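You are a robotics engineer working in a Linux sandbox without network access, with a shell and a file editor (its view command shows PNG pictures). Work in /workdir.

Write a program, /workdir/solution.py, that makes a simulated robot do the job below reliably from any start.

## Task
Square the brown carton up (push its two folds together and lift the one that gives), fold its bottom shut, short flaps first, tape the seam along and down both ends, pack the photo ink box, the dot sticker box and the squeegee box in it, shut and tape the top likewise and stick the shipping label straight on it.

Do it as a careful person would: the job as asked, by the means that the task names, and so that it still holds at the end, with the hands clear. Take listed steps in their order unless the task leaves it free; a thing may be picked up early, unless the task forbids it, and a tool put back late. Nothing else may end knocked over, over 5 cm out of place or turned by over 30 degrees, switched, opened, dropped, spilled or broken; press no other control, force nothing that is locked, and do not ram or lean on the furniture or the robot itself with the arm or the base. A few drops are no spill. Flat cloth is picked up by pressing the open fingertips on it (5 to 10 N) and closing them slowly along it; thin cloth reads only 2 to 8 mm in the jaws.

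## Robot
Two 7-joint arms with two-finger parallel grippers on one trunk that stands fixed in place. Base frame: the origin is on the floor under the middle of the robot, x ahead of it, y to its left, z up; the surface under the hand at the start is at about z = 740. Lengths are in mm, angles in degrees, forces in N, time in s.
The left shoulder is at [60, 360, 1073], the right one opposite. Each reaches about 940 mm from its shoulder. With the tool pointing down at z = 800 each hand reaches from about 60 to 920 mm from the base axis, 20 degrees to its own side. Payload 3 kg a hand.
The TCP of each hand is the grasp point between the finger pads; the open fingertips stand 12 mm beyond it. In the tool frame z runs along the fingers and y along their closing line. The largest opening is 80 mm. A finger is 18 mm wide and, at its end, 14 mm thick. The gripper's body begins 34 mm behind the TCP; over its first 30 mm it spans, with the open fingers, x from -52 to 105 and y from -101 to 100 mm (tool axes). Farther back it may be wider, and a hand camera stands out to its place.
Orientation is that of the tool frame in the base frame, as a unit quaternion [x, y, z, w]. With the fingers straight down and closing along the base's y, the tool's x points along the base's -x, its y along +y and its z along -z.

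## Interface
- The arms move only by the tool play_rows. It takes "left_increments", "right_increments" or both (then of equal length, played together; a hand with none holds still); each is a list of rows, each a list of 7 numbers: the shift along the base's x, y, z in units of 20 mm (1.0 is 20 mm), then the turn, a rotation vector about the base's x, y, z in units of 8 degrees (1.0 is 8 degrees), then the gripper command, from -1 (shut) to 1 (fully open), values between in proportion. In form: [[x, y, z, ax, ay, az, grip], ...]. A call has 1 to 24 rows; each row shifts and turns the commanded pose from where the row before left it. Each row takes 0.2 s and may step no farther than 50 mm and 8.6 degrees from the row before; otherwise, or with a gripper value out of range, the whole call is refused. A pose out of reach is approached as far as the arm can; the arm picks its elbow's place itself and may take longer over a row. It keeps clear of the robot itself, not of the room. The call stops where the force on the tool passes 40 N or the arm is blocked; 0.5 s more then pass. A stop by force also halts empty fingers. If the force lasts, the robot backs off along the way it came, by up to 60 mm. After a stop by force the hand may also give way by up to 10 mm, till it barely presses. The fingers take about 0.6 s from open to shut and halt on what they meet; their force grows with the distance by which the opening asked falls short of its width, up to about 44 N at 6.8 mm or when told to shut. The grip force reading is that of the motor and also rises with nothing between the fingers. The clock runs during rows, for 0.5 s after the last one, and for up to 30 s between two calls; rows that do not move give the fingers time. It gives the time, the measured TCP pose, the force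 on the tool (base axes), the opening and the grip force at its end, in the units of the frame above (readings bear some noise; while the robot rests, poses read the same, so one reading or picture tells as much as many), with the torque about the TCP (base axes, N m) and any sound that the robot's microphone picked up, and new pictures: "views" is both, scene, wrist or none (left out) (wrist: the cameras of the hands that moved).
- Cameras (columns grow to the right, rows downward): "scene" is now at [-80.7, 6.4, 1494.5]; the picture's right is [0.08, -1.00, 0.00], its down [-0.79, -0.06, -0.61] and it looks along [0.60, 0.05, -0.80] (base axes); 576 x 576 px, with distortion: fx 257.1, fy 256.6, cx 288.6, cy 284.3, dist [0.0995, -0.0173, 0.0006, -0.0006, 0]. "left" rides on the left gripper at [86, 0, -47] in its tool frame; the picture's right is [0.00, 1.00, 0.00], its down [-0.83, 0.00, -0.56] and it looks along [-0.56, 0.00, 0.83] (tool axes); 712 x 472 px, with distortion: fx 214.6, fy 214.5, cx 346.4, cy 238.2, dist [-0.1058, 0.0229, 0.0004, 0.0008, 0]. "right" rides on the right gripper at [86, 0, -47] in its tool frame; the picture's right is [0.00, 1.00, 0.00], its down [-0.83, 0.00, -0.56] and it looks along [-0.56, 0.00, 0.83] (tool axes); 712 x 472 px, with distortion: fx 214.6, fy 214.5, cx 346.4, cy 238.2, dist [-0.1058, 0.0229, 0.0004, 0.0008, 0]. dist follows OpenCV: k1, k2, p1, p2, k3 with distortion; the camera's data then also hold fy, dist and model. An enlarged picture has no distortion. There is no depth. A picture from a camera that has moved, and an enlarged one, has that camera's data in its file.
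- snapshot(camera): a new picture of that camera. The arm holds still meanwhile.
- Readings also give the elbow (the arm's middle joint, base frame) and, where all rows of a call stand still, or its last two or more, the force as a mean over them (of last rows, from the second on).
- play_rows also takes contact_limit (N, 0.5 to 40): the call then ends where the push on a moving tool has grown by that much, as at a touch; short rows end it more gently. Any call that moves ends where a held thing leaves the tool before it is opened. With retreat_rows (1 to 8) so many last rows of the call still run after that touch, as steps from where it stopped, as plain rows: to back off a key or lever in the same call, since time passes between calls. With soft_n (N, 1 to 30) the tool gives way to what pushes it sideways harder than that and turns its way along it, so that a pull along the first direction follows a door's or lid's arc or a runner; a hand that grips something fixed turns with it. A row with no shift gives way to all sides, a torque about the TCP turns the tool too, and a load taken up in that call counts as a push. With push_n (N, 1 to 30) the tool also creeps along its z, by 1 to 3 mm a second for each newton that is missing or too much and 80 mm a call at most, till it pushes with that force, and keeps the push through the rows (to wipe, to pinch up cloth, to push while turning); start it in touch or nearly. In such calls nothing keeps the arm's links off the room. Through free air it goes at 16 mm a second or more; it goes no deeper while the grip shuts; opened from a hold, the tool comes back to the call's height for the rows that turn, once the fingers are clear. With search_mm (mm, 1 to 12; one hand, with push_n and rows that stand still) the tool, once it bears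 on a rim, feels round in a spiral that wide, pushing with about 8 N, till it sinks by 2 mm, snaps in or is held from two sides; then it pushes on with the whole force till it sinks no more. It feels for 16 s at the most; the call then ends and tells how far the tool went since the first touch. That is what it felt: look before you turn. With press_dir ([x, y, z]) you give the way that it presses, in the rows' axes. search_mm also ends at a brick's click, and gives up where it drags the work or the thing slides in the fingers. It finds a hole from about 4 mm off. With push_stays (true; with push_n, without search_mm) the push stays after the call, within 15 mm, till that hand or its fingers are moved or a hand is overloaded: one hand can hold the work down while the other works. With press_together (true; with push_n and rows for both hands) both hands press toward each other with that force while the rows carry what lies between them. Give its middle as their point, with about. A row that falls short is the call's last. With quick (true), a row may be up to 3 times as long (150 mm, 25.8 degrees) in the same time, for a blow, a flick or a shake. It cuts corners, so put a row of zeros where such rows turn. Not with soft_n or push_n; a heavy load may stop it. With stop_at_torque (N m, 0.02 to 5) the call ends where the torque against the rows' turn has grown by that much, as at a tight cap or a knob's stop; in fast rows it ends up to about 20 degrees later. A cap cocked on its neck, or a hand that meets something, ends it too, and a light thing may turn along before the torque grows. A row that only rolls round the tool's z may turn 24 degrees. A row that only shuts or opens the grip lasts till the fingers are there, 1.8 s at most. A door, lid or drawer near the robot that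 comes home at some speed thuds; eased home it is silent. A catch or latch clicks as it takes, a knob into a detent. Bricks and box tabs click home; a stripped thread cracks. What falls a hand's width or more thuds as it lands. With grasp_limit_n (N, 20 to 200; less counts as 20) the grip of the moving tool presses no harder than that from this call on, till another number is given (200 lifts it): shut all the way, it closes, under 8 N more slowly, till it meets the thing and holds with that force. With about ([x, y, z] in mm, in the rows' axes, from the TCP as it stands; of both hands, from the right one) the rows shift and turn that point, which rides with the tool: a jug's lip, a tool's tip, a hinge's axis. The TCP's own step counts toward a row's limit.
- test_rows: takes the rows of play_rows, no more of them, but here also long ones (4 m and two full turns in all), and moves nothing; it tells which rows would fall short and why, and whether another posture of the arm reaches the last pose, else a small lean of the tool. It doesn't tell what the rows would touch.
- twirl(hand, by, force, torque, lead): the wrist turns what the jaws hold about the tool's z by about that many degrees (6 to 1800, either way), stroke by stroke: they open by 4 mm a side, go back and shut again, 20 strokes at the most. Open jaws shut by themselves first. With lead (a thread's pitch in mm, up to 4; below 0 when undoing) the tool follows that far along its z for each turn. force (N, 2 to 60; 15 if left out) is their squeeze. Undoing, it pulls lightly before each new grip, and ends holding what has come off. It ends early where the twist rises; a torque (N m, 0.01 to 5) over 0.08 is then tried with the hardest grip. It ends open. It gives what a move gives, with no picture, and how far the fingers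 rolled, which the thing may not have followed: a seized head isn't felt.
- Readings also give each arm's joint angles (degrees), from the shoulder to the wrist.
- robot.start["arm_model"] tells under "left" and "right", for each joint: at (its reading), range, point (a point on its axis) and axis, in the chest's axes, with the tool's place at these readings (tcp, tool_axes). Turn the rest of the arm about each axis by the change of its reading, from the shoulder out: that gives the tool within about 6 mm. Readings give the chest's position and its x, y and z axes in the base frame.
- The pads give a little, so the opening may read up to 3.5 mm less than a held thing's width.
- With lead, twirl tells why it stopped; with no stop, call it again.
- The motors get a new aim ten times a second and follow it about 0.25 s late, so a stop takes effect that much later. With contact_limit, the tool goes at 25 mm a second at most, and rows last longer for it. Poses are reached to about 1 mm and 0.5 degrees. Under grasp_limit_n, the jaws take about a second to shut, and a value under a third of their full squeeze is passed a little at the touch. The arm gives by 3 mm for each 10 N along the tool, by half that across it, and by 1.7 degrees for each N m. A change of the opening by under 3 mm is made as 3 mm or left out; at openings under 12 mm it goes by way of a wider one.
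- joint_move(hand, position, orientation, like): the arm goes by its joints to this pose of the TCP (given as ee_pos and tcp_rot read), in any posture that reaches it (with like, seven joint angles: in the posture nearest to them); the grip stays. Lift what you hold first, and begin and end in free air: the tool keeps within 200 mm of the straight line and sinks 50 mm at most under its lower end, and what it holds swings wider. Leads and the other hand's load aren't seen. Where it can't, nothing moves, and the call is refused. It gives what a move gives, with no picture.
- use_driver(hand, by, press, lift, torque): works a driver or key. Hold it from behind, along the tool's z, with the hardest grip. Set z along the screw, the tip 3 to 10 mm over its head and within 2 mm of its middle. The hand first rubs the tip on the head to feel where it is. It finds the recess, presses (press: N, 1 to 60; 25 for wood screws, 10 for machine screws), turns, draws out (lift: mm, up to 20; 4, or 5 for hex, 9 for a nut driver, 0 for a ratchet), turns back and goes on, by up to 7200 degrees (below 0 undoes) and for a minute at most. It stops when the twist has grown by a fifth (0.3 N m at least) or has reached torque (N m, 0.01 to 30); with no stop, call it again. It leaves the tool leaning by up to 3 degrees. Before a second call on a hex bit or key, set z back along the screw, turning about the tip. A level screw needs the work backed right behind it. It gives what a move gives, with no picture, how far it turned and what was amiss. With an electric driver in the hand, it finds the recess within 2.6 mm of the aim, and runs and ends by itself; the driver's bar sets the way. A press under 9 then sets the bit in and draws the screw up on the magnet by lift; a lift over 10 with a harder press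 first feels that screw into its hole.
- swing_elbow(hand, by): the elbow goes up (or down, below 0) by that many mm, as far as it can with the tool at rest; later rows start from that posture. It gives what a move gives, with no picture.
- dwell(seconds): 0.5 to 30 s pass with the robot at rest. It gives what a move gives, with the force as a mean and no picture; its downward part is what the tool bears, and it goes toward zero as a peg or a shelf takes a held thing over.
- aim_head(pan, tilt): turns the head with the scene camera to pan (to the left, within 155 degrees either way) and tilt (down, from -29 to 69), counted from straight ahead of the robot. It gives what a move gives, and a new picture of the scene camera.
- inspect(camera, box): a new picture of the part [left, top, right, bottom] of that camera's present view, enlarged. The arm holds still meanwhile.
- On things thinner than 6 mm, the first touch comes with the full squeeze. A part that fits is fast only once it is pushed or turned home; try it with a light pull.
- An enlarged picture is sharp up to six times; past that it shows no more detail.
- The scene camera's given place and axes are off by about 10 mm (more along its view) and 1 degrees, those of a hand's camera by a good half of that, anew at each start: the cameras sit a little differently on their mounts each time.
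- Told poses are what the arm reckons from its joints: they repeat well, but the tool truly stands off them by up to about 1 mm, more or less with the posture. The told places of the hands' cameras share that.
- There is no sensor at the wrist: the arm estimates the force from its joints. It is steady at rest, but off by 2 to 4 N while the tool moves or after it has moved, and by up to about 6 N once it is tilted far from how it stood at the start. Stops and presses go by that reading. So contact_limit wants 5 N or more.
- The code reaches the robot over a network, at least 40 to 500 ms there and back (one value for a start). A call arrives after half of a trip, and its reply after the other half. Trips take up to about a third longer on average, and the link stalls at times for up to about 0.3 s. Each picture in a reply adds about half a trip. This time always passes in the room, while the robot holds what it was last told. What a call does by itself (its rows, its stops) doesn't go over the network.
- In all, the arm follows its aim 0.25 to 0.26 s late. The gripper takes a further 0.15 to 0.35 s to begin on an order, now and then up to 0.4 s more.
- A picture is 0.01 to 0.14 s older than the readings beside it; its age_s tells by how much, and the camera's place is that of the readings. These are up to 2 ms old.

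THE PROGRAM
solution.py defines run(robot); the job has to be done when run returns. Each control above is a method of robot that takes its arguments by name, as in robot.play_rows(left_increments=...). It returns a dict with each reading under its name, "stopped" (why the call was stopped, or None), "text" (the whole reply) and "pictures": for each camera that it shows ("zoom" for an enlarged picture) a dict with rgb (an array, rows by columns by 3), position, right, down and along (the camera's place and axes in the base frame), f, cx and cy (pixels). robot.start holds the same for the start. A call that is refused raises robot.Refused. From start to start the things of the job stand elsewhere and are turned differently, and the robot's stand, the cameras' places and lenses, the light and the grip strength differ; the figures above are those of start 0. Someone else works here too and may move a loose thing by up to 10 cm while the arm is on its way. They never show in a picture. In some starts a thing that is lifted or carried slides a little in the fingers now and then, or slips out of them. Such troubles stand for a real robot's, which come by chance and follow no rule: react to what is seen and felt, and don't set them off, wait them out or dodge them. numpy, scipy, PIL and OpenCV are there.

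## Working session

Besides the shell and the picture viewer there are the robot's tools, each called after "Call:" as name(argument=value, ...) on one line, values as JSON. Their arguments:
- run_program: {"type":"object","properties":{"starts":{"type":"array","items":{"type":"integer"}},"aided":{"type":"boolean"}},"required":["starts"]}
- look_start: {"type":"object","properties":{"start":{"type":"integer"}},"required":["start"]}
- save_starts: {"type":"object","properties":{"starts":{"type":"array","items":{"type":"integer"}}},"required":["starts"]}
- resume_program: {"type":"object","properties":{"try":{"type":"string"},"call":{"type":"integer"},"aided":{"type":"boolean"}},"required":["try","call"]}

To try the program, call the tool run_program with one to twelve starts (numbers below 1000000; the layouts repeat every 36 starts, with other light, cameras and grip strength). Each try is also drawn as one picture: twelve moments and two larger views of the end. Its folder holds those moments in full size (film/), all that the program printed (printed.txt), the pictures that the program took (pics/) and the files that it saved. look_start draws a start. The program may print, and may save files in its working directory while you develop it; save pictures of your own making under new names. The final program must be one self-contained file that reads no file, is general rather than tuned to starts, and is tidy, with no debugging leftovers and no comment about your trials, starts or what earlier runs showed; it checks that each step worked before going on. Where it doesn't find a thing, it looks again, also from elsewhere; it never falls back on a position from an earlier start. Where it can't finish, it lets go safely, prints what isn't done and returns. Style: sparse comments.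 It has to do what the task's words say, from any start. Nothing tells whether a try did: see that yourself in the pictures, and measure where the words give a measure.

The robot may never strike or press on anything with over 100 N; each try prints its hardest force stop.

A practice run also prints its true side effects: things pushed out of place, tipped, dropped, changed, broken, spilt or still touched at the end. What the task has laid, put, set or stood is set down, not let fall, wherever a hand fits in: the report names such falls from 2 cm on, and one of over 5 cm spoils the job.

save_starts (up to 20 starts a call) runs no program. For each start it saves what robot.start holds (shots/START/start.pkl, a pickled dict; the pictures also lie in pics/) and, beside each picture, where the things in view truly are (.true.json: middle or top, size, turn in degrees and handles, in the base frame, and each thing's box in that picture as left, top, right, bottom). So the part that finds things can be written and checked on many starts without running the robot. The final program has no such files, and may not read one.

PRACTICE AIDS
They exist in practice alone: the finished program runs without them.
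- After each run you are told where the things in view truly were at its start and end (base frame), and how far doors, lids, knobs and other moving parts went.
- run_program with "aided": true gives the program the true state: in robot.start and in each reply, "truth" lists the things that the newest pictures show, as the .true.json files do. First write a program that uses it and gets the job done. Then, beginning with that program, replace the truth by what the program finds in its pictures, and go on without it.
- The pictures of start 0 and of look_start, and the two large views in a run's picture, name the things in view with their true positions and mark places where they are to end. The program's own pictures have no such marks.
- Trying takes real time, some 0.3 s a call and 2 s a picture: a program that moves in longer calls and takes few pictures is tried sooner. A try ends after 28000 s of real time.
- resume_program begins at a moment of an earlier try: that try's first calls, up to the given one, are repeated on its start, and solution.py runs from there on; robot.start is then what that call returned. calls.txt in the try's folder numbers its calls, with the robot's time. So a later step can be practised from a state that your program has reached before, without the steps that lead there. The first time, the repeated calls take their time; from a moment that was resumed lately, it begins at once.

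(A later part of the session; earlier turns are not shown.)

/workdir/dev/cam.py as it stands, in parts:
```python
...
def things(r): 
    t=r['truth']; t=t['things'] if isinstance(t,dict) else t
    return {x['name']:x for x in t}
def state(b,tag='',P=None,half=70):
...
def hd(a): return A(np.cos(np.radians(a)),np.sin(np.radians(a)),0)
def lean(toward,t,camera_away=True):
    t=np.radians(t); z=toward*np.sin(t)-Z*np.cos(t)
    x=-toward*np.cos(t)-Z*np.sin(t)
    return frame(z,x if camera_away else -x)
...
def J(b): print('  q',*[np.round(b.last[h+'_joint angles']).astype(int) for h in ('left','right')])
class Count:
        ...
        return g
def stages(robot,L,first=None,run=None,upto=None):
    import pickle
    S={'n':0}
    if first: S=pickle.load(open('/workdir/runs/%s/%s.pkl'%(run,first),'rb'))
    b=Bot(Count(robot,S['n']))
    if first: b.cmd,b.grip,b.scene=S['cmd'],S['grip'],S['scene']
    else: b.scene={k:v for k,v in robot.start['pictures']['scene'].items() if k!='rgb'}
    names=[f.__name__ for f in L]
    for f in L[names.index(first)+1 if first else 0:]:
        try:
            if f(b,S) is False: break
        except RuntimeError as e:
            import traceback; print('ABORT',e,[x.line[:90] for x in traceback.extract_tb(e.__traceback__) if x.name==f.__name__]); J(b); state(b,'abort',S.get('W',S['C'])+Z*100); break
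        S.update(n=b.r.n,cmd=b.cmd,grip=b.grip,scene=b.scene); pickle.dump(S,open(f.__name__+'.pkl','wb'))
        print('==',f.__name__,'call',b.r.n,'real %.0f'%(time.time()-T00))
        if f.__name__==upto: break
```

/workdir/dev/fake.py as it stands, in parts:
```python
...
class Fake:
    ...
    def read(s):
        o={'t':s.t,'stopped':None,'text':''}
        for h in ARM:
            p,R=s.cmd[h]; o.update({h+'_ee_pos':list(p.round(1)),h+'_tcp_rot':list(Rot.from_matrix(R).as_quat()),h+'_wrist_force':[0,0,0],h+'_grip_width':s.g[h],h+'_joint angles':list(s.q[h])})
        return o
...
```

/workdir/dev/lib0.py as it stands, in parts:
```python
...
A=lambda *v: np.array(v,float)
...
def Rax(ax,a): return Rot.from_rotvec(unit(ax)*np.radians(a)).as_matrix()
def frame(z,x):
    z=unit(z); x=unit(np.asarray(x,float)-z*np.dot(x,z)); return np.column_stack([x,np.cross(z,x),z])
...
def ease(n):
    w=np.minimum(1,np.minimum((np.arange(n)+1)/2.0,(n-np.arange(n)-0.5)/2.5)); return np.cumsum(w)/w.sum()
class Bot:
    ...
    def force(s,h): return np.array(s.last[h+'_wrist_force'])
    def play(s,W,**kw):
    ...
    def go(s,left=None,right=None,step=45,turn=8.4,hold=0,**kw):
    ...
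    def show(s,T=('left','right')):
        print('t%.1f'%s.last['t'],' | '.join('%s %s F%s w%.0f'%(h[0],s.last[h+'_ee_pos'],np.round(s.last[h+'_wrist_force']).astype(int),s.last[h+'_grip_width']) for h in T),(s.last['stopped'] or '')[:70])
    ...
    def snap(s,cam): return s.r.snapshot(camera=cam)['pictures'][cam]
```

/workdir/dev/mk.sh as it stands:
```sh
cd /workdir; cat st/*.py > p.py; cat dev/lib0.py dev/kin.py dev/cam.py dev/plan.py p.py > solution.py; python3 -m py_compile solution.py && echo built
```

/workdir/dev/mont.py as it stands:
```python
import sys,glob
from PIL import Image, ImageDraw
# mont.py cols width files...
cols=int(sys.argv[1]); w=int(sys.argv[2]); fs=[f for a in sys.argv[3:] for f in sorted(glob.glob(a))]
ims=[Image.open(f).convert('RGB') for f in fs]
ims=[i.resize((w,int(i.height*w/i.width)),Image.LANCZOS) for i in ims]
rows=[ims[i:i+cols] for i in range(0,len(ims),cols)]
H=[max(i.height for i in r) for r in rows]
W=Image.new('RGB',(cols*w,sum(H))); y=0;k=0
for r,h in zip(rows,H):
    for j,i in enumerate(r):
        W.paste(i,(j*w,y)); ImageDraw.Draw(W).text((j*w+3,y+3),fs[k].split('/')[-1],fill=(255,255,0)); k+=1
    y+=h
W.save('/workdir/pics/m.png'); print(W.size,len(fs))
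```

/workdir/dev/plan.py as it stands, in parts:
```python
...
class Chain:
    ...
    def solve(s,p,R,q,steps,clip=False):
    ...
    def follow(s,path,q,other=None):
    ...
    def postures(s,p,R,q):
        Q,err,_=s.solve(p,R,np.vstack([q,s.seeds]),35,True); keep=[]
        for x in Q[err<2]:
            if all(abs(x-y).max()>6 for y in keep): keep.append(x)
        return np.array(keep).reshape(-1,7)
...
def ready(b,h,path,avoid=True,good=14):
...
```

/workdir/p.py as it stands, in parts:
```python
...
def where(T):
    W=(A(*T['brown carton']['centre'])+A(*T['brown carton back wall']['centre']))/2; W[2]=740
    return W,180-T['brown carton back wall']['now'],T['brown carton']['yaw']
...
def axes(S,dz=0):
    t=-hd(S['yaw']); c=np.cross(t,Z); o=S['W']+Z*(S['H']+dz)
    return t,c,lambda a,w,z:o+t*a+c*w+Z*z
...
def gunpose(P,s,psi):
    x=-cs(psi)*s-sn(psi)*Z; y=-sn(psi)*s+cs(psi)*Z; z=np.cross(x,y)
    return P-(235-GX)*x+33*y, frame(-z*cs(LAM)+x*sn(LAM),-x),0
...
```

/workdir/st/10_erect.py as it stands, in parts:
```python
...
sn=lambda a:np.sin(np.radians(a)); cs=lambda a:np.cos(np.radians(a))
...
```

View /workdir/pics/m.png

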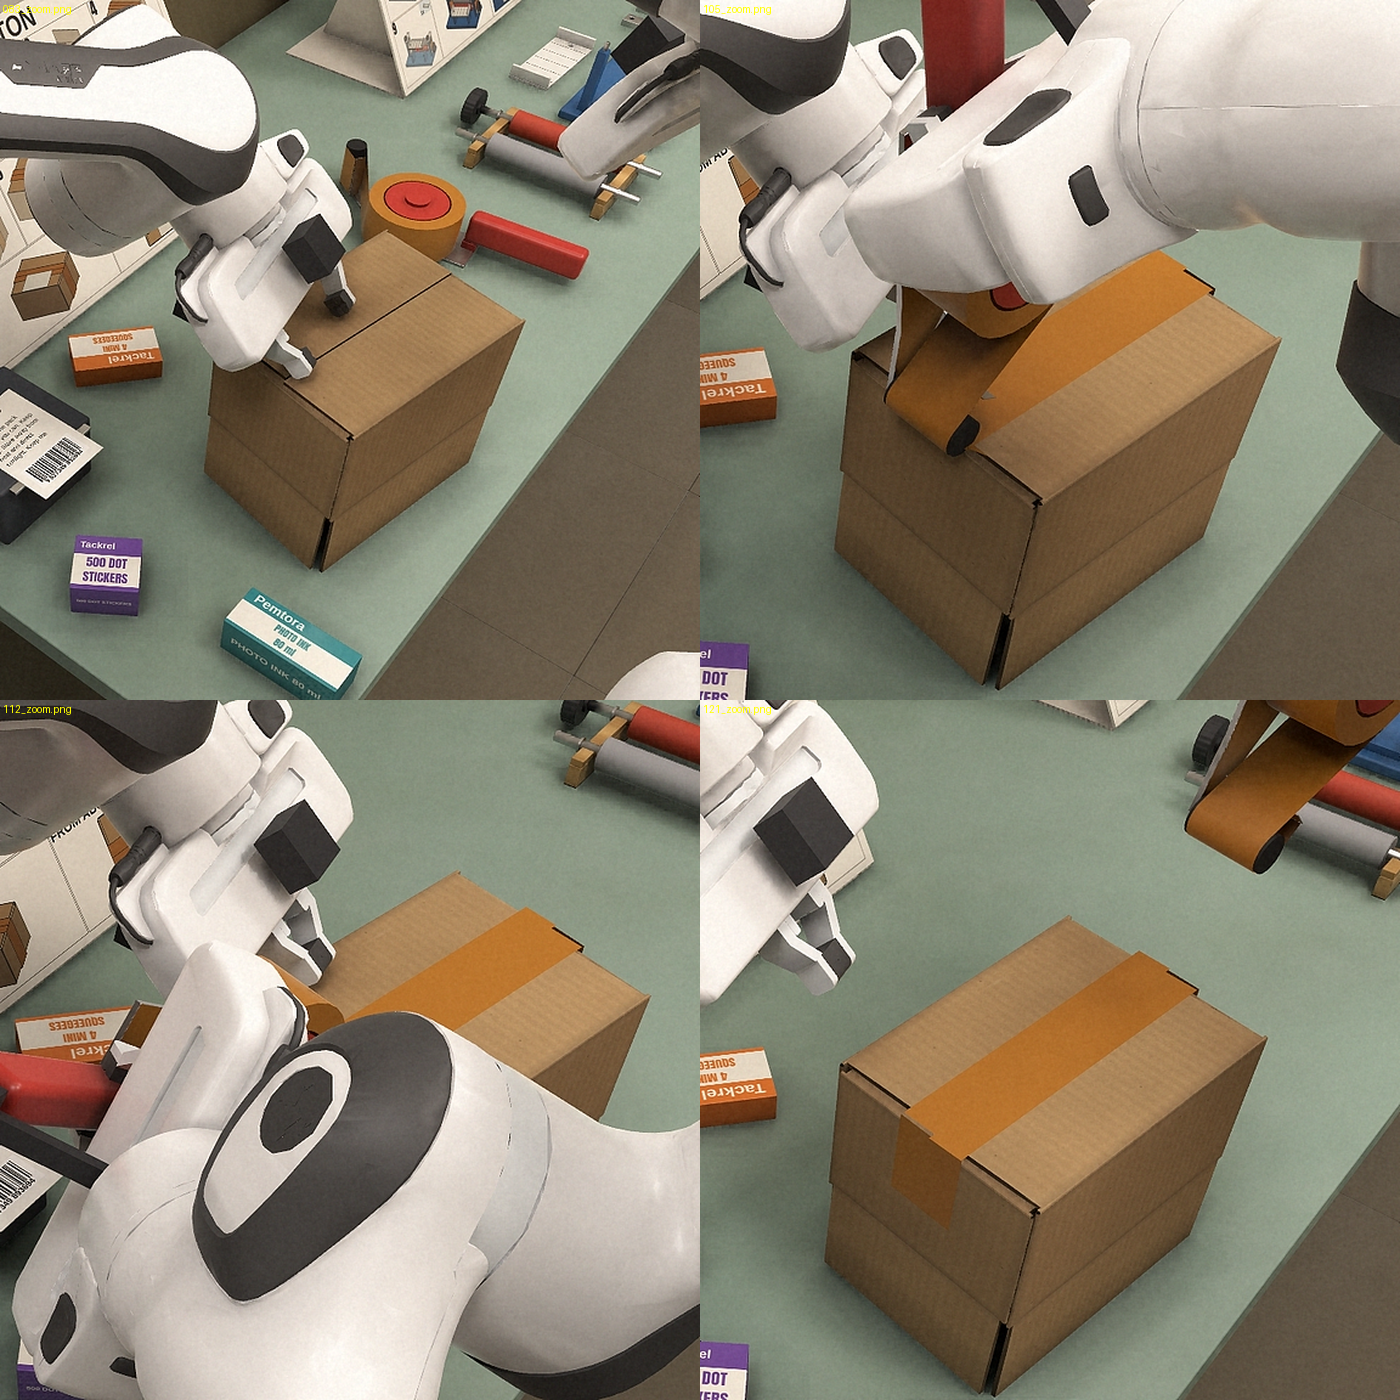

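```bash
cd /workdir; cat dev/lg.py; python3 dev/lg.py 039 83 92; sed -n 83,93p runs/039_start1/calls.txt | cut -c1-200
```

```text
import json,sys,glob,numpy as np
d=sys.argv[1]; d=sorted(glob.glob('/workdir/runs/*'))[-1] if d=='-' else glob.glob('/workdir/runs/%s*'%d)[0]
a,b=int(sys.argv[2]),int(sys.argv[3]); hs=sys.argv[4:] or ['left','right']
for l in open(d+'/log.jsonl'):
    n,k,kw,x,t=json.loads(l)
    if a<=n<=b and 'left_ee_pos' in x:
        print(n,k,x['t'],*['%s %s F%s q%s w%s'%(h[0],x[h+'_ee_pos'],np.round(x[h+'_wrist_force']).astype(int),np.round(x[h+'_joint angles']).astype(int),x[h+'_grip_width']) for h in hs],x['stopped'],{k:v for k,v in x.items() if not k.startswith(('left_','right_','chest','head','left joints','right joints')) and k not in('t','stopped')})
84 play_rows 162.7 l [589.9, -210.1, 933.3] F[-1  5 15] q[  8  63  50  69   2  58 -90] w0.0 r [427.6, -92.1, 1030.3] F[-1  1 -3] q[ -92   33  133  162 -129   52  -99] w22.8 None {}
85 play_rows 164.1 l [589.8, -210.2, 933.3] F[-1  5 15] q[  8  63  50  69   2  58 -90] w0.0 r [442.9, -114.6, 1049.4] F[-2  4 -1] q[ -97   40  129  160 -130   42 -100] w22.8 None {}
86 play_rows 165.5 l [590.3, -211.4, 933.5] F[ 2  2 14] q[  8  64  50  68   2  58 -90] w0.0 r [455.0, -133.7, 1060.3] F[-6  8  3] q[ -99   44  124  159 -131   35 -100] w22.8 None {}
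87 play_rows 166.9 l [590.4, -211.3, 933.5] F[ 2  1 14] q[  8  63  50  69   2  58 -90] w0.0 r [435.1, -102.0, 1065.7] F[ 0 -1 -4] q[ -97   41  131  160 -126   41 -100] w22.8 None {}
88 play_rows 168.7 l [590.5, -211.2, 933.5] F[ 1  2 15] q[  8  63  50  68   2  58 -90] w0.0 r [463.9, -145.1, 1183.6] F[-1  1 -4] q[-106   54  133  154  -98   29 -126] w22.1 None {'heard': 'snap'}
89 play_rows 171.5 l [590.6, -211.1, 933.5] F[ 1  2 15] q[  8  63  50  69   2  58 -90] w0.0 r [654.3, -427.3, 1207.1] F[-1  1 -4] q[ -97   77  107  124  -60   37 -185] w21.8 None {}
90 play_rows 173.3 l [535.2, -127.1, 1011.5] F[-1  1  0] q[-13  45  62  98   7  53 -90] w0.0 r [654.1, -427.4, 1207.4] F[ 0  0 -3] q[ -97   77  107  124  -60   37 -185] w21.8 None {}
92 play_rows 175.9 l [535.1, -127.1, 1011.7] F[0 2 0] q[-13  45  62  98   7  54 -90] w0.0 r [667.7, -472.2, 1162.4] F[-1 -1 -2] q[-107   41  100  126 -105   23 -108] w21.8 None {}
83 160.8 s inspect
84 162.7 s play_rows
85 164.1 s play_rows
86 165.5 s play_rows
87 166.9 s play_rows
88 168.7 s play_rows
89 171.5 s play_rows
90 173.3 s play_rows
91 173.6 s inspect
92 175.9 s play_rows
93 180.6 s play_rows
```

```bash
cd /workdir; python3 - <<'E'
import re
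s=open('dev/cam.py').read()
s=s.replace("def stages(robot,L,first=None,run=None,upto=None):","def stages(robot,L,first=None,run=None,upto=None,n=None):")
s=s.replace("    b=Bot(Count(robot,S['n']))\n    if first: b.cmd,b.grip,b.scene=S['cmd'],S['grip'],S['scene']\n","    b=Bot(Count(robot,n or S['n']))\n    if n: b.grip,b.scene=S['grip'],S['scene']\n    elif first: b.cmd,b.grip,b.scene=S['cmd'],S['grip'],S['scene']\n")
open('dev/cam.py','w').write(s)
E
cat > st/99_run.py <<'E'
def cut(b,S):
    t,c,P=axes(S,7); b.quiet=True
    g=lambda a,z,psi:gunpose(P(a,0,z),t,psi)
    b.cmd['right']=g(113,-55,34)[:2]
    for k in [(125,-55,36),(135,-55,38),(145,-55,40),(155,-55,42),(165,-55,44),(175,-55,46),(185,-50,48),(190,-40,50),(195,-25,52),(195,-10,55),(195,10,58),(195,30,60),(195,50,62)]:
        b.go(right=g(*k),turn=5); print('  ',k,b.force('right').round(),b.last['right_torque'],b.last['right_grip_width'],b.force('left').round())
        if k[0] in (165,190) or k[1]==50: state(b,'',P(108,0,-30),40)
def run(robot):
    stages(robot,[tape,cut],first='tape',run='039_start1',n=82)
E
sh dev/mk.sh
```

```text
built
```

Call:
resume_program(try="039_start1", call=82, aided=true)

```text
start 1: the program ran to its end; ended at 180 s after 16 calls; force stops 0; side effects: order back bottom is still touched; order gun is still touched; picture: runs/040_start1/film.png
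truly, at the start (base frame, mm): brown carton middle [562.0, -244.0, 742.0], turned -45.0 degrees; photo ink box middle [346.0, -192.0, 761.0], turned -134.0 degrees; brown carton inside top [531.0, -275.0, 818.0], turned -45.0 degrees; dot sticker box middle [436.0, -50.0, 759.0], turned -100.0 degrees; squeegee box middle [716.0, -85.0, 752.0], turned 94.0 degrees; shipping label middle [548.0, 11.0, 815.0], turned -45.0 degrees; label feeder middle [566.0, 29.0, 777.0], turned -45.0 degrees; brown carton back bottom flap middle [605.0, -413.0, 751.0], turned to 0.0 degrees (shut 90.0, open 0.0); brown carton front bottom flap middle [499.0, -307.0, 742.0], turned to 0.0 degrees (shut 90.0, open 0.0); brown carton left bottom flap middle [481.0, -283.0, 748.0], turned to 0.0 degrees (shut 90.0, open 0.0); brown carton left top flap middle [601.0, -163.0, 748.0], turned to 0.0 degrees (shut 90.0, open 0.0); brown carton back wall middle [668.0, -350.0, 751.0], turned to 178.0 degrees (shut 90.0, open 0.0); brown carton front top flap middle [625.0, -181.0, 742.0], turned to 0.0 degrees (shut 90.0, open 0.0); light switch rocker middle [872.0, 165.0, 1193.0], turned to 7.0 degrees (shut -7.0, open 7.0); brown carton left wall middle [541.0, -223.0, 748.0], turned to 2.0 degrees (shut 90.0, open 0.0); carton leaflet middle [915.0, -40.0, 873.0], turned -45.0 degrees
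truly, at the end (base frame, mm): brown carton middle [494.0, -326.0, 866.0], turned -56.0 degrees; photo ink box middle [346.0, -192.0, 761.0], turned -134.0 degrees; dot sticker box middle [436.0, -50.0, 759.0], turned -100.0 degrees; squeegee box middle [716.0, -85.0, 752.0], turned 94.0 degrees; shipping label middle [548.0, 11.0, 815.0], turned -45.0 degrees; brown carton back bottom flap middle [593.0, -265.0, 917.0], turned to 90.2 degrees (shut 90.0, open 0.0); brown carton left bottom flap middle [520.0, -228.0, 913.0], turned to 89.9 degrees (shut 90.0, open 0.0); brown carton back wall middle [624.0, -244.0, 866.0], turned to 91.9 degrees (shut 90.0, open 0.0); red tape gun middle [439.0, -103.0, 1115.0], turned -54.0 degrees; brown carton left wall middle [500.0, -196.0, 866.0], turned to 88.1 degrees (shut 90.0, open 0.0); brown carton front bottom flap middle [526.0, -304.0, 917.0], turned to 90.2 degrees (shut 90.0, open 0.0); brown carton back top flap middle [622.0, -245.0, 778.0], turned to 3.5 degrees (shut 90.0, open 0.0); brown carton left top flap middle [499.0, -196.0, 781.0], turned to -0.9 degrees (shut 90.0, open 0.0); brown carton front top flap middle [494.0, -326.0, 778.0], turned to -0.8 degrees (shut 90.0, open 0.0); label feeder middle [566.0, 29.0, 777.0], turned -45.0 degrees; carton leaflet middle [915.0, -40.0, 873.0], turned -45.0 degrees
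truly, parts that move: brown carton back bottom flap turns from 90 (shut) to 0 (open) degrees: 0 at the start, 0 to 90.3 on the way, 90.2 at the end; brown carton front bottom flap turns from 90 (shut) to 0 (open) degrees: 0 at the start, 0 to 90.3 on the way, 90.2 at the end; brown carton left bottom flap turns from 90 (shut) to 0 (open) degrees: 0 at the start, 0 to 90 on the way, 89.9 at the end; brown carton left top flap turns from 90 (shut) to 0 (open) degrees: 0 at the start, -1 to 0 on the way, -0.9 at the end; brown carton back wall turns from 90 (shut) to 0 (open) degrees: 178 at the start, 91.8 to 178 on the way, 91.9 at the end; brown carton front top flap turns from 90 (shut) to 0 (open) degrees: 0 at the start, -0.8 to 0 on the way, -0.8 at the end; light switch rocker turns from -7 (shut) to 7 (open) degrees: 7 at the start, 7 to 7 on the way, 7 at the end; brown carton left wall turns from 90 (shut) to 0 (open) degrees: 2 at the start, 2 to 88.2 on the way, 88.1 at the end
   (125, -55, 36) [ 0.  0. -3.] [0.07, -0.07, 0.0] 22.8 [-1.  4. 15.]
   (135, -55, 38) [-0.  1. -4.] [0.08, -0.16, -0.18] 22.8 [-1.  5. 15.]
   (145, -55, 40) [ 0.  1. -4.] [0.1, -0.22, -0.31] 22.8 [-1.  4. 15.]
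   (155, -55, 42) [-0.  0. -4.] [0.18, -0.12, -0.12] 22.8 [-1.  4. 15.]
   (165, -55, 44) [-0.  1. -4.] [0.19, -0.02, -0.29] 22.8 [-1.  5. 15.]
 [494.0, -326.0, 866.0] -56.0 90 kbf90 ktf4 kw92 fbf90 lbf90 ltf-1 lw88 rbf90 rw88
   (175, -55, 46) [-1.  0. -4.] [0.13, -0.13, -0.24] 22.8 [-1.  5. 15.]
   (185, -50, 48) [-0.  0. -5.] [0.06, -0.14, -0.12] 22.8 [-1.  4. 15.]
   (190, -40, 50) [-0.  1. -4.] [0.14, -0.11, -0.32] 22.8 [-1.  5. 15.]
 [494.0, -326.0, 866.0] -56.0 90 kbf90 ktf4 kw92 fbf90 lbf90 ltf-1 lw88 rbf90 rw88
   (195, -25, 52) [-1.  0. -3.] [0.11, -0.1, -0.25] 22.8 [-1.  4. 15.]
  SOUND snap
   (195, -10, 55) [-0.  1. -3.] [-0.13, -0.01, -0.27] 22.8 [-1.  5. 15.]
   (195, 10, 58) [ 0.  0. -4.] [-0.02, 0.01, -0.2] 22.4 [-0.  4. 14.]
   (195, 30, 60) [-0.  1. -4.] [-0.14, -0.04, -0.29] 22.4 [-1.  4. 15.]
   (195, 50, 62) [-0.  0. -4.] [-0.1, 0.09, -0.25] 22.4 [-1.  4. 15.]
 [494.0, -326.0, 866.0] -56.0 90 kbf90 ktf4 kw92 fbf90 lbf90 ltf-1 lw88 rbf90 rw88
== cut call 98 real 121
```

```bash
cd /workdir; python3 dev/mont.py 3 520 "runs/040_start1/pics/*zoom.png"; ls runs/040_start1/film
```

```text
(1560, 520) 3
00_112s.png
01_119s.png
02_126s.png
03_126s.png
04_133s.png
05_142s.png
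06_152s.png
07_160s.png
08_169s.png
09_169s.png
10_180s.png
11_180s.png
```

View /workdir/pics/m.png

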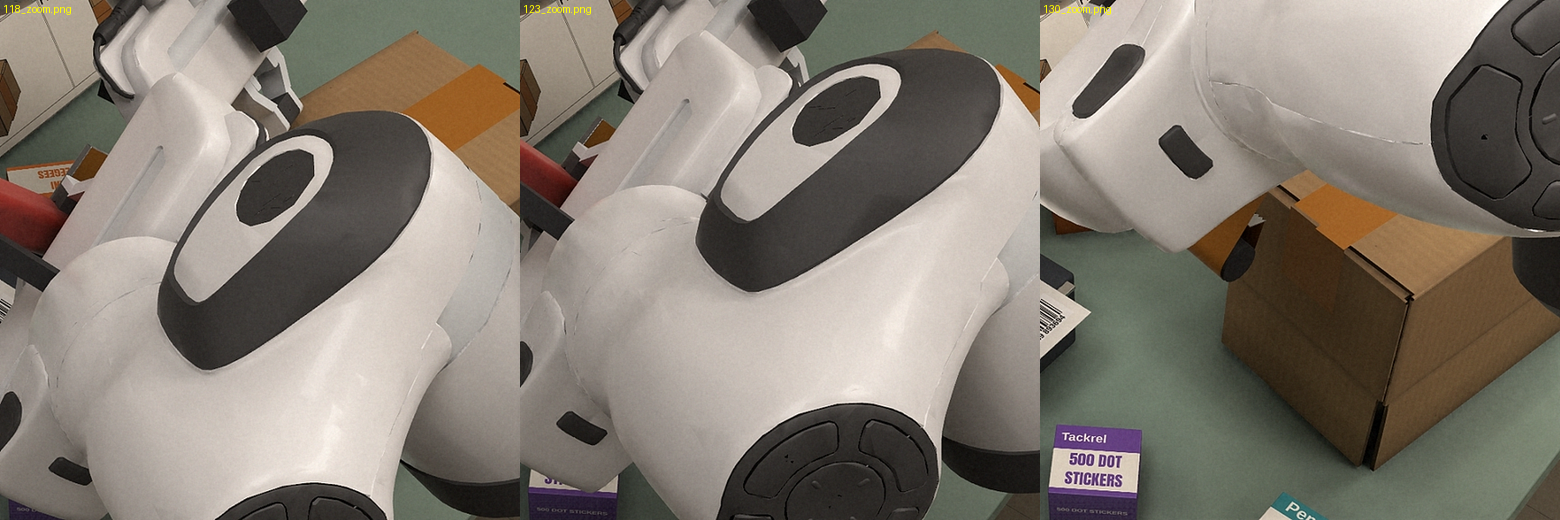

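View /workdir/runs/040_start1/film.png

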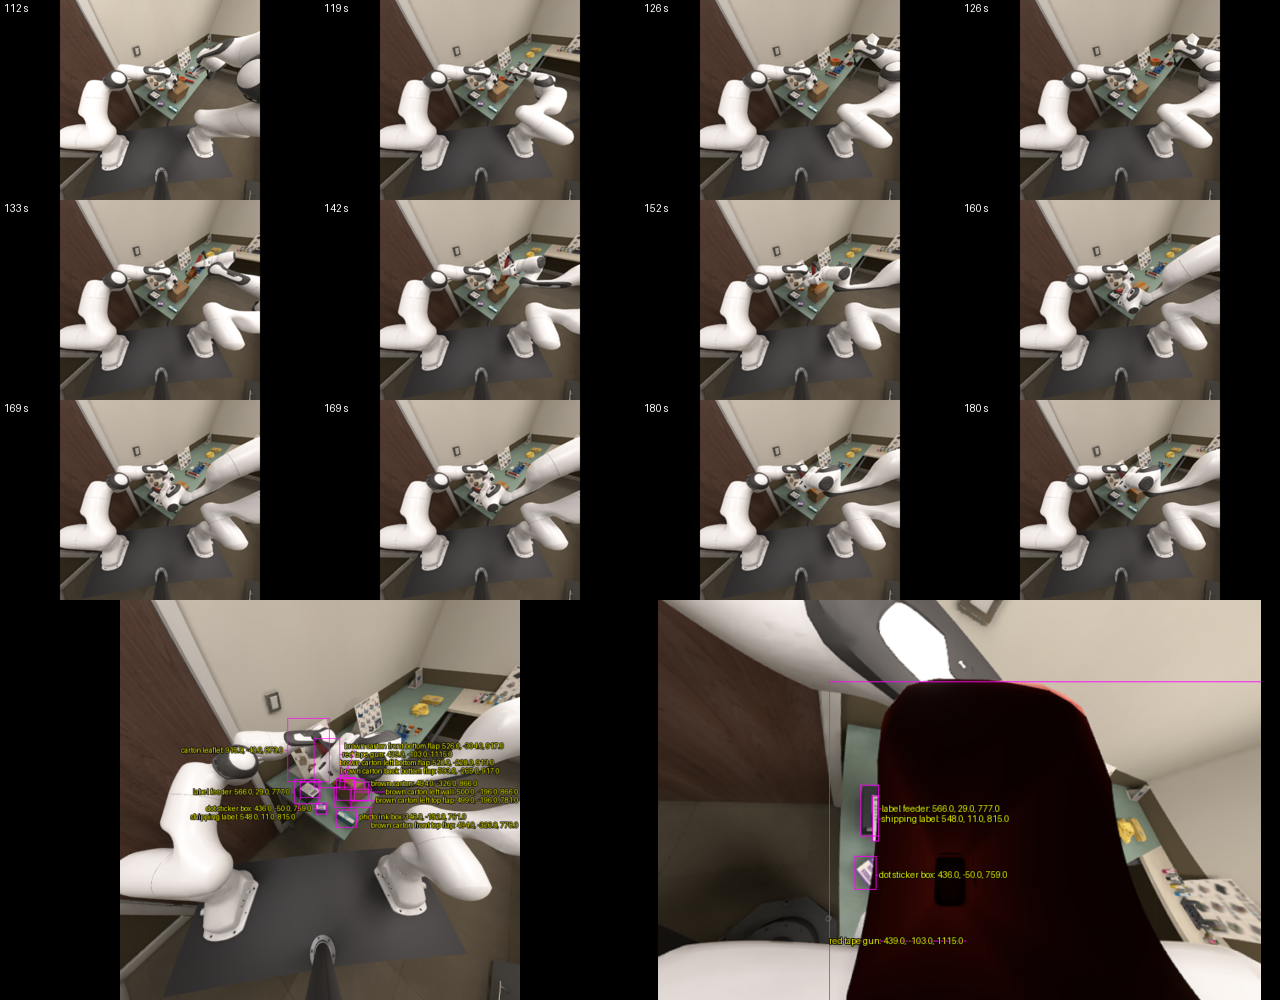

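```bash
cd /workdir
cat dev/fake.py; cat /tmp/a.py; cat dev/off.py; cat dev/kin.py
```

```text
exec(open('/workdir/dev/bik.py').read())
exec(open('/workdir/dev/plan.py').read())
class Fake:
    Refused=Exception
    def __init__(s,q,g=None):
        s.q={h:np.array(q[h],float) for h in ARM}; s.g=dict(g or {'left':80,'right':80}); s.t=0
        s.cmd={h:ARM[h].fk(s.q[h])[:2] for h in ARM}; s.reset(); s.start=dict(s.read(),arm_model=S0['arm_model']); s.start['chest position']=S0['chest position']
    def reset(s): s.mg={h:(99,0) for h in ARM}; s.gp=(999,); s.err=0; s.low=2000
    def read(s):
        o={'t':s.t,'stopped':None,'text':''}
        for h in ARM:
            p,R=s.cmd[h]; o.update({h+'_ee_pos':list(p.round(1)),h+'_tcp_rot':list(Rot.from_matrix(R).as_quat()),h+'_wrist_force':[0,0,0],h+'_grip_width':s.g[h],h+'_joint angles':list(s.q[h])})
        return o
    def note(s):
        for h in ARM:
            m=ARM[h].margin(s.q[h]); s.mg[h]=min(s.mg[h],(int(m.min()),int(m.argmin())+1))
        s.gp=min(s.gp,gap(s.q['left'],s.q['right'],s.g['left'],s.g['right'])+(round(s.t,1),))
    def play_rows(s,**kw):
        rows={h:np.array(kw[h+'_increments']) for h in ARM if h+'_increments' in kw}; n=len(next(iter(rows.values())))
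        for i in range(n):
            for h in rows:
                r=rows[h][i]; assert np.linalg.norm(r[:3])<=2.5 and (np.linalg.norm(r[3:6])<=8.6/8 or np.linalg.norm(np.cross(r[3:6],s.cmd[h][1][:,2]))<0.02),'step %s'%r
                p,R=s.cmd[h]; s.cmd[h]=p+r[:3]*20,Rot.from_rotvec(np.radians(r[3:6]*8)).as_matrix()@R; s.g[h]=(r[6]+1)*40
                q,e,_=step(ARM[h],s.cmd[h][0][None],s.cmd[h][1][None],s.q[h][None],2); s.q[h]=q[0]; s.err=max(s.err,e[0])
            s.t+=0.2
            if i%2 or i==n-1: s.note()
        s.t+=0.8; return s.read()
    def joint_move(s,hand,position,orientation,like):
        s.q[hand]=np.array(like); s.cmd[hand]=A(*position),Rot.from_quat(orientation).as_matrix(); s.t+=3; return s.read()
    def dwell(s,seconds): s.t+=seconds; return s.read()
    def rep(s,tag):
        print('%-10s t%3.0f err%3.0f L%s R%s gap%s'%(tag,s.t,s.err,s.mg['left'],s.mg['right'],s.gp),s.q['left'].round().astype(int),s.q['right'].round().astype(int)); s.reset()
def lastq(run,n=None):
    L=[l for l in map(json.loads,open(glob.glob('/workdir/runs/%s*/log.jsonl'%run)[0])) if 'left_joint angles' in l[3] and (n is None or l[0]<=n)]
    return {h:L[-1][3][h+'_joint angles'] for h in ARM}
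exec(open('/workdir/dev/fake.py').read()); exec(open('/workdir/p.py').read())
state=lambda *a:0; J=lambda b:0; Bot.show=lambda *a:None; zoomat=lambda *a:0; things=lambda r:{}; where=lambda T:(S['W'],90,-60)
r0=Fake.read; Fake.read=lambda s:dict(r0(s),right_torque=None,left_grip_force=None); Fake.snapshot=lambda s,camera:{'pictures':{camera:0}}
S=pickle.load(open('/workdir/runs/037_start1/long.pkl','rb'))
f=Fake(lastq('037',60)); b=Bot(f)
for st in (gun,tape,tape2,park): st(b,S); f.rep(st.__name__)
import pickle,glob,os
for f in ['lib0.py','kin.py','cam.py']: exec(open('/workdir/dev/'+f).read())
np.set_printoptions(precision=1,suppress=True,linewidth=180)
def start(s): return pickle.load(open(f'/workdir/shots/{s}/start.pkl','rb'))
def truth(s):
    T={}
    for c in ['scene','left','right']:
        for t in json.load(open(f'/workdir/shots/{s}/pics/000_{c}.true.json'))['things']: T[t['name']]=t
    return T
def load(f):
    f=f[:-4] if f.endswith('.png') else f
    p=json.load(open(f+'.json')); p['rgb']=cv2.imread(f+'.png')[:,:,::-1].copy()
    for k in ('position','right','down','along'): p[k]=np.array(p[k])
    return p
def ortho(pic,o,ex,ey,w,h,res=1.0):
    X,Y=np.meshgrid(np.arange(0,w,res),np.arange(0,h,res))
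    uv=np.nan_to_num(project(pic,np.asarray(o,float)+X[...,None]*np.asarray(ex)+Y[...,None]*np.asarray(ey)),nan=-9).astype(np.float32)
    return cv2.remap(pic['rgb'],uv[...,0],uv[...,1],cv2.INTER_LINEAR)
def show(im): cv2.imwrite('/workdir/pics/m.png',im[:,:,::-1])
S0=start(0)
ARM={h:Arm(S0['arm_model'][h],np.array(S0['chest position'])) for h in ('left','right')}
U=A(1,-1,0)/2**.5; V=A(1,1,0)/2**.5
CORNERS=[A(205,-23,740),A(205,-164,740),A(276,-94,740),A(276,48,740),A(240,83,740),A(240,-129,740)]
def seeds(h):
    sg=1 if h=='right' else -1
    out=[]
    for q1,q3 in [(0,0),(-40,50),(40,-50),(-70,80),(70,-80)]:
        for q5 in (-90,0,90):
            for q7 in (-160,-45,70): out.append([q1,20,q3,110,q5,60,q7])
    return out
def track(h,poses,q):
    a=ARM[h]; Q=[]; worst=0
    for i,(p,R) in enumerate(poses):
        if i:
            p0,R0=poses[i-1]; rv=Rot.from_matrix(R@R0.T).as_rotvec()
            n=int(max(np.linalg.norm(p-p0)/80,np.linalg.norm(rv)/0.35))+1
            for k in range(1,n):
                q,e=a.ik(p0+(p-p0)*k/n,Rot.from_rotvec(rv*k/n).as_matrix()@R0,q,12,0.15); worst=max(worst,e)
        q,e=a.ik(p,R,q,60 if i==0 else 25,0.15); Q.append(q); worst=max(worst,e)
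        if worst>8: break
    return np.array(Q),worst
def best(h,poses,sd=None):
    res=[]; seen=[]
    for s in (sd or seeds(h)):
        q,e=ARM[h].ik(*poses[0],s,50,0.15)
        if e>3 or any(abs(q-x).max()<25 for x in seen): continue
        seen.append(q)
        Q,w=track(h,poses,q)
        if w<8:
            el=min(ARM[h].fk(x)[2][3][2] for x in Q)
            res.append((min(min(ARM[h].margin(x).min() for x in Q),25)+min(el-1150,0)*0.1+el*0.005,min(ARM[h].margin(x).min() for x in Q),el,Q))
    return max(res,key=lambda r:r[0]) if res else None
def rep(tag,h,f,cs=CORNERS,v=0):
    o=[]
    for C in cs:
        r=best(h,f(C)); o.append('--' if r is None else '%d/%d'%(r[1],r[2]))
        if v and r is not None and C is cs[0]: print(r[3].round())
    print(tag,h,' '.join(o))
class Arm:
    def __init__(s,model,chest):
        s.q0=np.array(model['at']); s.lim=np.array(model['range'],float)
        s.P=np.array(model['point'])+chest; s.W=np.array([unit(a) for a in model['axis']])
        s.tcp=np.array(model['tcp'])+chest
        s.R=Rot.from_matrix(np.array(model['tool_axes']).T).as_matrix()
        s.K=[np.array([[0,-w[2],w[1]],[w[2],0,-w[0]],[-w[1],w[0],0]]) for w in s.W]
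        s.K2=[k@k for k in s.K]
    def fk(s,q):
        R=np.eye(3); t=np.zeros(3); P=np.empty((7,3)); W=np.empty((7,3))
        a=np.radians(np.asarray(q)-s.q0); sn,cs=np.sin(a),1-np.cos(a)
        for i in range(7):
            P[i]=R@s.P[i]+t; W[i]=R@s.W[i]
            R=R+R@(sn[i]*s.K[i]+cs[i]*s.K2[i]); t=P[i]-R@s.P[i]
        return R@s.tcp+t,R@s.R,P,W
    def ik(s,p,R,q,it=60,center=0.0):
        q=np.array(q,float); mid=s.lim.mean(1); half=(s.lim[:,1]-s.lim[:,0])/2
        for _ in range(it):
            p1,R1,P,W=s.fk(q)
            e=np.r_[(p-p1)/300,Rot.from_matrix(R@R1.T).as_rotvec()]
            J=np.vstack([np.cross(W,p1-P).T/300,W.T])
            x=(q-mid)/half
            w=1/(1+30*np.clip(abs(x)-0.8,0,1)*5)
            Ji=(J*w).T@np.linalg.inv((J*w)@J.T+2e-3*np.eye(6))
            n=-center*x**5
            dq=Ji@e+n-Ji@(J@n)
            dq*=min(1,0.35/(abs(dq).max()+1e-9))
            q=np.clip(q+np.degrees(dq),s.lim[:,0]+1,s.lim[:,1]-1)
            if abs(dq).max()<2e-4: break
        p1,R1,_,_=s.fk(q)
        return q,np.linalg.norm(p1-p)+300*Rot.from_matrix(R@R1.T).magnitude()
    def margin(s,q): return np.minimum(q-s.lim[:,0],s.lim[:,1]-q)
    def track(s,poses,q):
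        Q=[]; worst=0
        for p,R in poses:
            q,e=s.ik(p,R,q,15,0.1); Q.append(q); worst=max(worst,e)
        return np.array(Q),worst
```

```bash
cd /workdir; cat > st/50_flip.py <<'E'
def clamp(h,M,t,phi,tau,squeeze,cam=-1):
    d=-t if h=='left' else t; up=Rax(t,phi)@Z
    R=frame(d*cs(tau)-up*sn(tau),cam*up)
    return M-d*(108.5-squeeze+9*abs(sn(tau)))-12*R[:,2],R,80
def flippath(h,W0,y0,W1,y1,way,squeeze,cam=-1,T0=25,T1=30,n=30):
    out=[]
    for k in np.r_[0,ease(n)]:
        m=np.clip((k-0.08)/0.84,0,1); z=105-29.5*m+110*np.sin(np.pi*k)**0.7
        out.append(clamp(h,W0+(W1-W0)*m+Z*z,-hd(y0+(y1-y0)*m),way*180*m,T0-(T0+T1)*m,squeeze,cam))
    return out
E
cat > /tmp/a.py <<'E'
exec(open('/workdir/dev/fake.py').read()); exec(open('/workdir/st/10_erect.py').read()); exec(open('/workdir/st/50_flip.py').read())
CH={h:Chain(ARM[h],1 if h=='left' else -1) for h in ARM}
q0={'left':A(11.9, 10.3, 7.0, 108.4, -1.4, 61.3, 19.5),'right':A(4.5, 0.9, 3.7, 131.7, -0.1, 47.4, 8.4)}
CO=[A(205,-23,740),A(205,-164,740),A(276,-94,740),A(276,48,740),A(240,83,740),A(205,48,740)]
for T0,T1 in ((25,30),(35,40)):
 for cam in (-1,1):
  for way in (1,-1):
    o=[]
    for h in ARM:
      r=[]
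      for O in CO:
        path=[p[:2] for p in flippath(h,O+U*340+V*165,-58,O+U*350+V*200,-62,way,0,cam,T0,T1)]
        Q=CH[h].postures(*path[0],q0[h]); r.append(int(CH[h].follow(path,Q)[1].max()) if len(Q) else -99)
      o.append(r)
    print(T0,T1,cam,way,o)
E
time python3 /tmp/a.py
```

```text
25 30 -1 1 [[0, -99, 0, 16, 17, 9], [30, 30, -50, 24, 30, 30]]
25 30 -1 -1 [[-37, -99, -36, -39, -43, -37], [-54, -63, -70, -74, -55, -52]]
25 30 1 1 [[-16, -99, -18, -3, -1, -7], [-87, -80, -96, -103, -99, -92]]
25 30 1 -1 [[-1, -99, -2, 14, 15, 7], [30, 30, -50, -50, 30, 30]]
35 40 -1 1 [[-6, -20, -6, 9, 10, 2], [30, 30, -50, 12, 30, 30]]
35 40 -1 -1 [[-33, -30, -37, -42, -38, -37], [-52, -61, -87, -58, -51, -48]]
35 40 1 1 [[-24, -32, -21, -11, -8, -17], [-87, -77, -93, -101, -99, -92]]
35 40 1 -1 [[-7, -21, -7, 8, 9, 1], [30, 30, -50, -50, 30, 30]]
real	0m12.583s
user	0m12.106s
sys	0m0.148s
```

```bash
cd /workdir; cat > /tmp/a.py <<'E'
exec(open('/workdir/dev/fake.py').read()); exec(open('/workdir/st/10_erect.py').read()); exec(open('/workdir/st/50_flip.py').read())
CH={h:Chain(ARM[h],1 if h=='left' else -1) for h in ARM}
q0={'left':A(11.9, 10.3, 7.0, 108.4, -1.4, 61.3, 19.5),'right':A(4.5, 0.9, 3.7, 131.7, -0.1, 47.4, 8.4)}
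CO=[A(205,-23,740),A(205,-164,740),A(276,-94,740),A(276,48,740),A(240,83,740),A(205,48,740)]
print(ARM['left'].lim.T)
for h,O in (('left',CO[0]),('left',CO[1]),('left',CO[3]),('right',CO[2]),('right',CO[0])):
    path=[p[:2] for p in flippath(h,O+U*340+V*165,-58,O+U*350+V*200,-62,1,0,-1,35,40)]
    Q=CH[h].postures(*path[0],q0[h]); sc=CH[h].follow(path,Q)[1]; q=Q[sc.argmax()][None]; print(h,O,sc.max())
    for i,(p,R) in enumerate(path):
        q,e,f=CH[h].solve(p,R,q,2)
        if i%6==0: print('   ',q[0].round().astype(int),e.round(),f[2][0,3].round())
E
time python3 /tmp/a.py
```

```text
[[-164.  -99. -164.    6. -164.  -33. -209.]
 [ 164.   99.  164.  174.  164.  179.  119.]]
left [205. -23. 740.] -6.355600386917871
    [  61   25  -19  127  147   31 -153] [0.] [ 182.  194. 1327.]
    [  52   16  -16  133  133   46 -125] [0.] [ 179.  244. 1354.]
    [ 44  18 -12 138 145  70 -93] [0.] [ 198.  249. 1347.]
    [ 42  17  -4 138 167  60 -59] [0.] [ 191.  251. 1352.]
    [ 35  20   3 126 159  27 -10] [0.] [ 209.  250. 1342.]
    [ 26  31  13 119 134  21  22] [0.] [ 260.  244. 1304.]
left [ 205. -164.  740.] -20.820102626553506
    [ 104   57  -55  109  146   33 -110] [0.] [  56.   62. 1207.]
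    [  98   43  -54  116  146   49 -102] [0.] [  90.  102. 1271.]
    [ 86  37 -42 120 165  64 -79] [0.] [ 130.  125. 1288.]
    [ 79  33 -30 118 183  50 -51] [0.] [ 145.  142. 1301.]
    [ 60  34 -12 103 169  17  -6] [0.] [ 196.  157. 1290.]
    [ 38  44  13  95 140   8  23] [0.] [ 267.  176. 1246.]
left [276.  48. 740.] 9.190649926895986
    [  31   25    0  124  132   30 -153] [0.] [ 240.  252. 1323.]
    [  22   19    3  128  118   47 -123] [0.] [ 225.  290. 1346.]
    [ 13  22   7 132 130  68 -92] [0.] [ 246.  306. 1336.]
    [ 11  20  14 134 152  58 -57] [0.] [ 236.  305. 1343.]
    [  7  24  22 122 142  25  -7] [0.] [ 254.  306. 1330.]
    [ -1  37  31 115 114  16  26] [0.] [ 307.  321. 1283.]
right [276. -94. 740.] -50.0
    [ -17   56   12   70   30   93 -138] [0.] [ 360. -432. 1181.]
    [ -15   75   14   31   33  125 -103] [1.] [ 381. -422. 1075.]
    [-24  91  58  23  15 129 -38] [10.] [ 376. -426. 1024.]
    [ -6 105  58 -19  24 129  15] [0.] [ 360. -323.  950.]
    [ -1 105  49 -27   9 124  50] [0.] [ 353. -303.  940.]
    [ -3 104  42 -16   1 119  59] [0.] [ 354. -318.  938.]
right [205. -23. 740.] 30.0
    [ -11   42   10   96   37   81 -142] [0.] [ 330. -398. 1254.]
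    [ -11   48   10   80   37  105 -115] [0.] [ 346. -401. 1226.]
    [-12  54   7  75  54 118 -67] [0.] [ 360. -415. 1191.]
    [ -9  43   1  95  66 103 -27] [0.] [ 332. -404. 1249.]
    [  2  37  -7 100  59  83  17] [0.] [ 314. -359. 1278.]
    [  8  45 -10  93  50  80  34] [0.] [ 341. -335. 1239.]
real	0m1.441s
user	0m1.572s
sys	0m0.044s
```

```bash
cd /workdir; cat > st/50_flip.py <<'E'
def clamp(h,M,t,phi,tau,squeeze,cam):
    if h=='left':
        R=lean(-t,45); return M+t*(108.5-squeeze+6.4)-12*R[:,2]-Z*6.4,R,0
    up=Rax(t,phi)@Z; R=frame(t*cs(tau)-up*sn(tau),cam*up)
    return M-t*(108.5-squeeze+9*abs(sn(tau)))-12*R[:,2],R,80
def flippath(h,W0,y0,W1,y1,way,squeeze,cam=-1,T0=35,T1=35,n=34,dx=0,dy=0):
    out=[]
    for k in np.r_[0,ease(n)]:
        m=np.clip((k-0.1)/0.8,0,1); bow=np.sin(np.pi*m); z=100-19.5*m+110*np.sin(np.pi*k)**0.7
        out.append(clamp(h,W0+(W1-W0)*m+Z*z+A(dx,0,0)*bow,-hd(y0+(y1-y0)*m+dy*bow),way*180*m,T0-(T0+T1)*m,squeeze,cam))
    return out
E
cat > /tmp/a.py <<'E'
exec(open('/workdir/dev/fake.py').read()); exec(open('/workdir/st/10_erect.py').read()); exec(open('/workdir/st/50_flip.py').read())
CH={h:Chain(ARM[h],1 if h=='left' else -1) for h in ARM}
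q0={'left':A(11.9, 10.3, 7.0, 108.4, -1.4, 61.3, 19.5),'right':A(4.5, 0.9, 3.7, 131.7, -0.1, 47.4, 8.4)}
CO=[A(205,-23,740),A(205,-164,740),A(276,-94,740),A(276,48,740),A(240,83,740),A(205,48,740)]
for dx,dy in ((0,0),(0,-15),(-60,-15),(-90,-25)):
  for cam,way in ((-1,1),(1,-1)):
    o=[]
    for h in ARM:
      r=[]
      for O in CO:
        path=[p[:2] for p in flippath(h,O+U*340+V*165,-58,O+U*350+V*200,-64,way,0,cam,35,35,34,dx,dy)]
        Q=CH[h].postures(*path[0],q0[h]); r.append(int(CH[h].follow(path,Q)[1].max()) if len(Q) else -99)
      o.append(r)
    print(dx,dy,cam,way,o)
E
time python3 /tmp/a.py
```

```text
0 0 -1 1 [[30, 30, 30, 30, 30, 30], [30, 30, -50, 15, 30, 30]]
0 0 1 -1 [[30, 30, 30, 30, 30, 30], [30, 30, -50, 4, 30, 30]]
0 -15 -1 1 [[30, 30, 30, 30, 30, 30], [30, 30, 30, 30, 30, 30]]
0 -15 1 -1 [[30, 30, 30, 30, 30, 30], [30, 30, 30, 30, 30, 30]]
-60 -15 -1 1 [[30, 30, 30, 30, 30, 30], [30, 30, 30, 30, 30, 30]]
-60 -15 1 -1 [[30, 30, 30, 30, 30, 30], [30, 30, 30, 30, 30, 30]]
-90 -25 -1 1 [[30, 30, 30, 30, 30, 30], [30, 30, 30, 30, 30, 30]]
-90 -25 1 -1 [[30, 30, 30, 30, 30, 30], [30, 30, 30, 30, 30, 30]]
real	0m14.155s
user	0m14.175s
sys	0m0.100s
```

```bash
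cd /workdir; cat > st/50_flip.py <<'E'
def clamp(h,M,t,phi,tau,squeeze):
    if h=='left':
        R=lean(-t,45); return M+t*(108.5-squeeze+6.4)-12*R[:,2]-Z*6.4,R,0
    up=Rax(t,phi)@Z; R=frame(t*cs(tau)-up*sn(tau),up)
    return M-t*(108.5-squeeze+9*abs(sn(tau)))-12*R[:,2],R,80
def flippath(h,W0,y0,W1,y1,squeeze):
    out=[]
    for k in np.r_[0,ease(36)]:
        m=np.clip((k-0.1)/0.8,0,1); z=100-18*m+110*np.sin(np.pi*k)**0.8
        out.append(clamp(h,W0+(W1-W0)*m+Z*z,-hd(y0+(y1-y0)*m-15*np.sin(np.pi*m)),-180*m,35-70*m,squeeze))
    return out
HANDS=('left','right')
def flip(b,S):
    W0,_,y0=where(state(b,'',S['W']+Z*100)); t=-hd(y0); W1=S['O']+U*350+V*200; y1=-64; b.quiet=True
    at=lambda s,z=0:{h:clamp(h,W0+Z*(100+z),t,0,35,s) for h in HANDS}
    for h in HANDS: ready(b,h,[at(-50,110)[h]]+flippath(h,W0,y0,W1,y1,0)[::3])
    b.go(**at(-20)); J(b); b.quiet=False
    b.go(**at(0),step=10); b.go(**at(4),step=3)
    w={h:flippath(h,W0,y0,W1,y1,4)[1:] for h in HANDS}
    for i in (0,12,24):
        b.play({h:w[h][i:i+12] for h in HANDS}); state(b,'flip',W0+Z*150)
    at=lambda s,z=0:{h:clamp(h,W1+Z*(80.5+z),-hd(y1),-180,-35,s) for h in HANDS}
    b.go(**at(4,-0.5)); b.go(**at(-5),step=5); b.quiet=True; J(b)
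    b.go(**at(-45,30)); b.go(**at(-70,200))
    S['W'],S['a'],S['yaw']=where(state(b,'flipped',W1+Z*100)); print(S['W'],W1)
E
cat > st/99_run.py <<'E'
def drop(b,S):
    T=things(b.r.snapshot(camera='scene')); print(T.get('brown carton inside'))
    p=A(436,-50,765); R=lean(hd(-10),0); b.quiet=True
    b.go(left=(p+Z*200,R,80)); b.go(left=(p,R,80),step=25); b.go(left=(p,R,0),hold=2); b.show()
    b.go(left=(p+Z*220,)); b.go(left=(S['W']+Z*215,lean(hd(S['yaw']+90),0)))
    b.go(left=(None,None,80),hold=2); b.snap('left'); state(b,'',S['W']+Z*100)
def run(robot):
    stages(robot,[park,flip,drop],first='park',run='039_start1')
E
sh dev/mk.sh
```

```text
built
```

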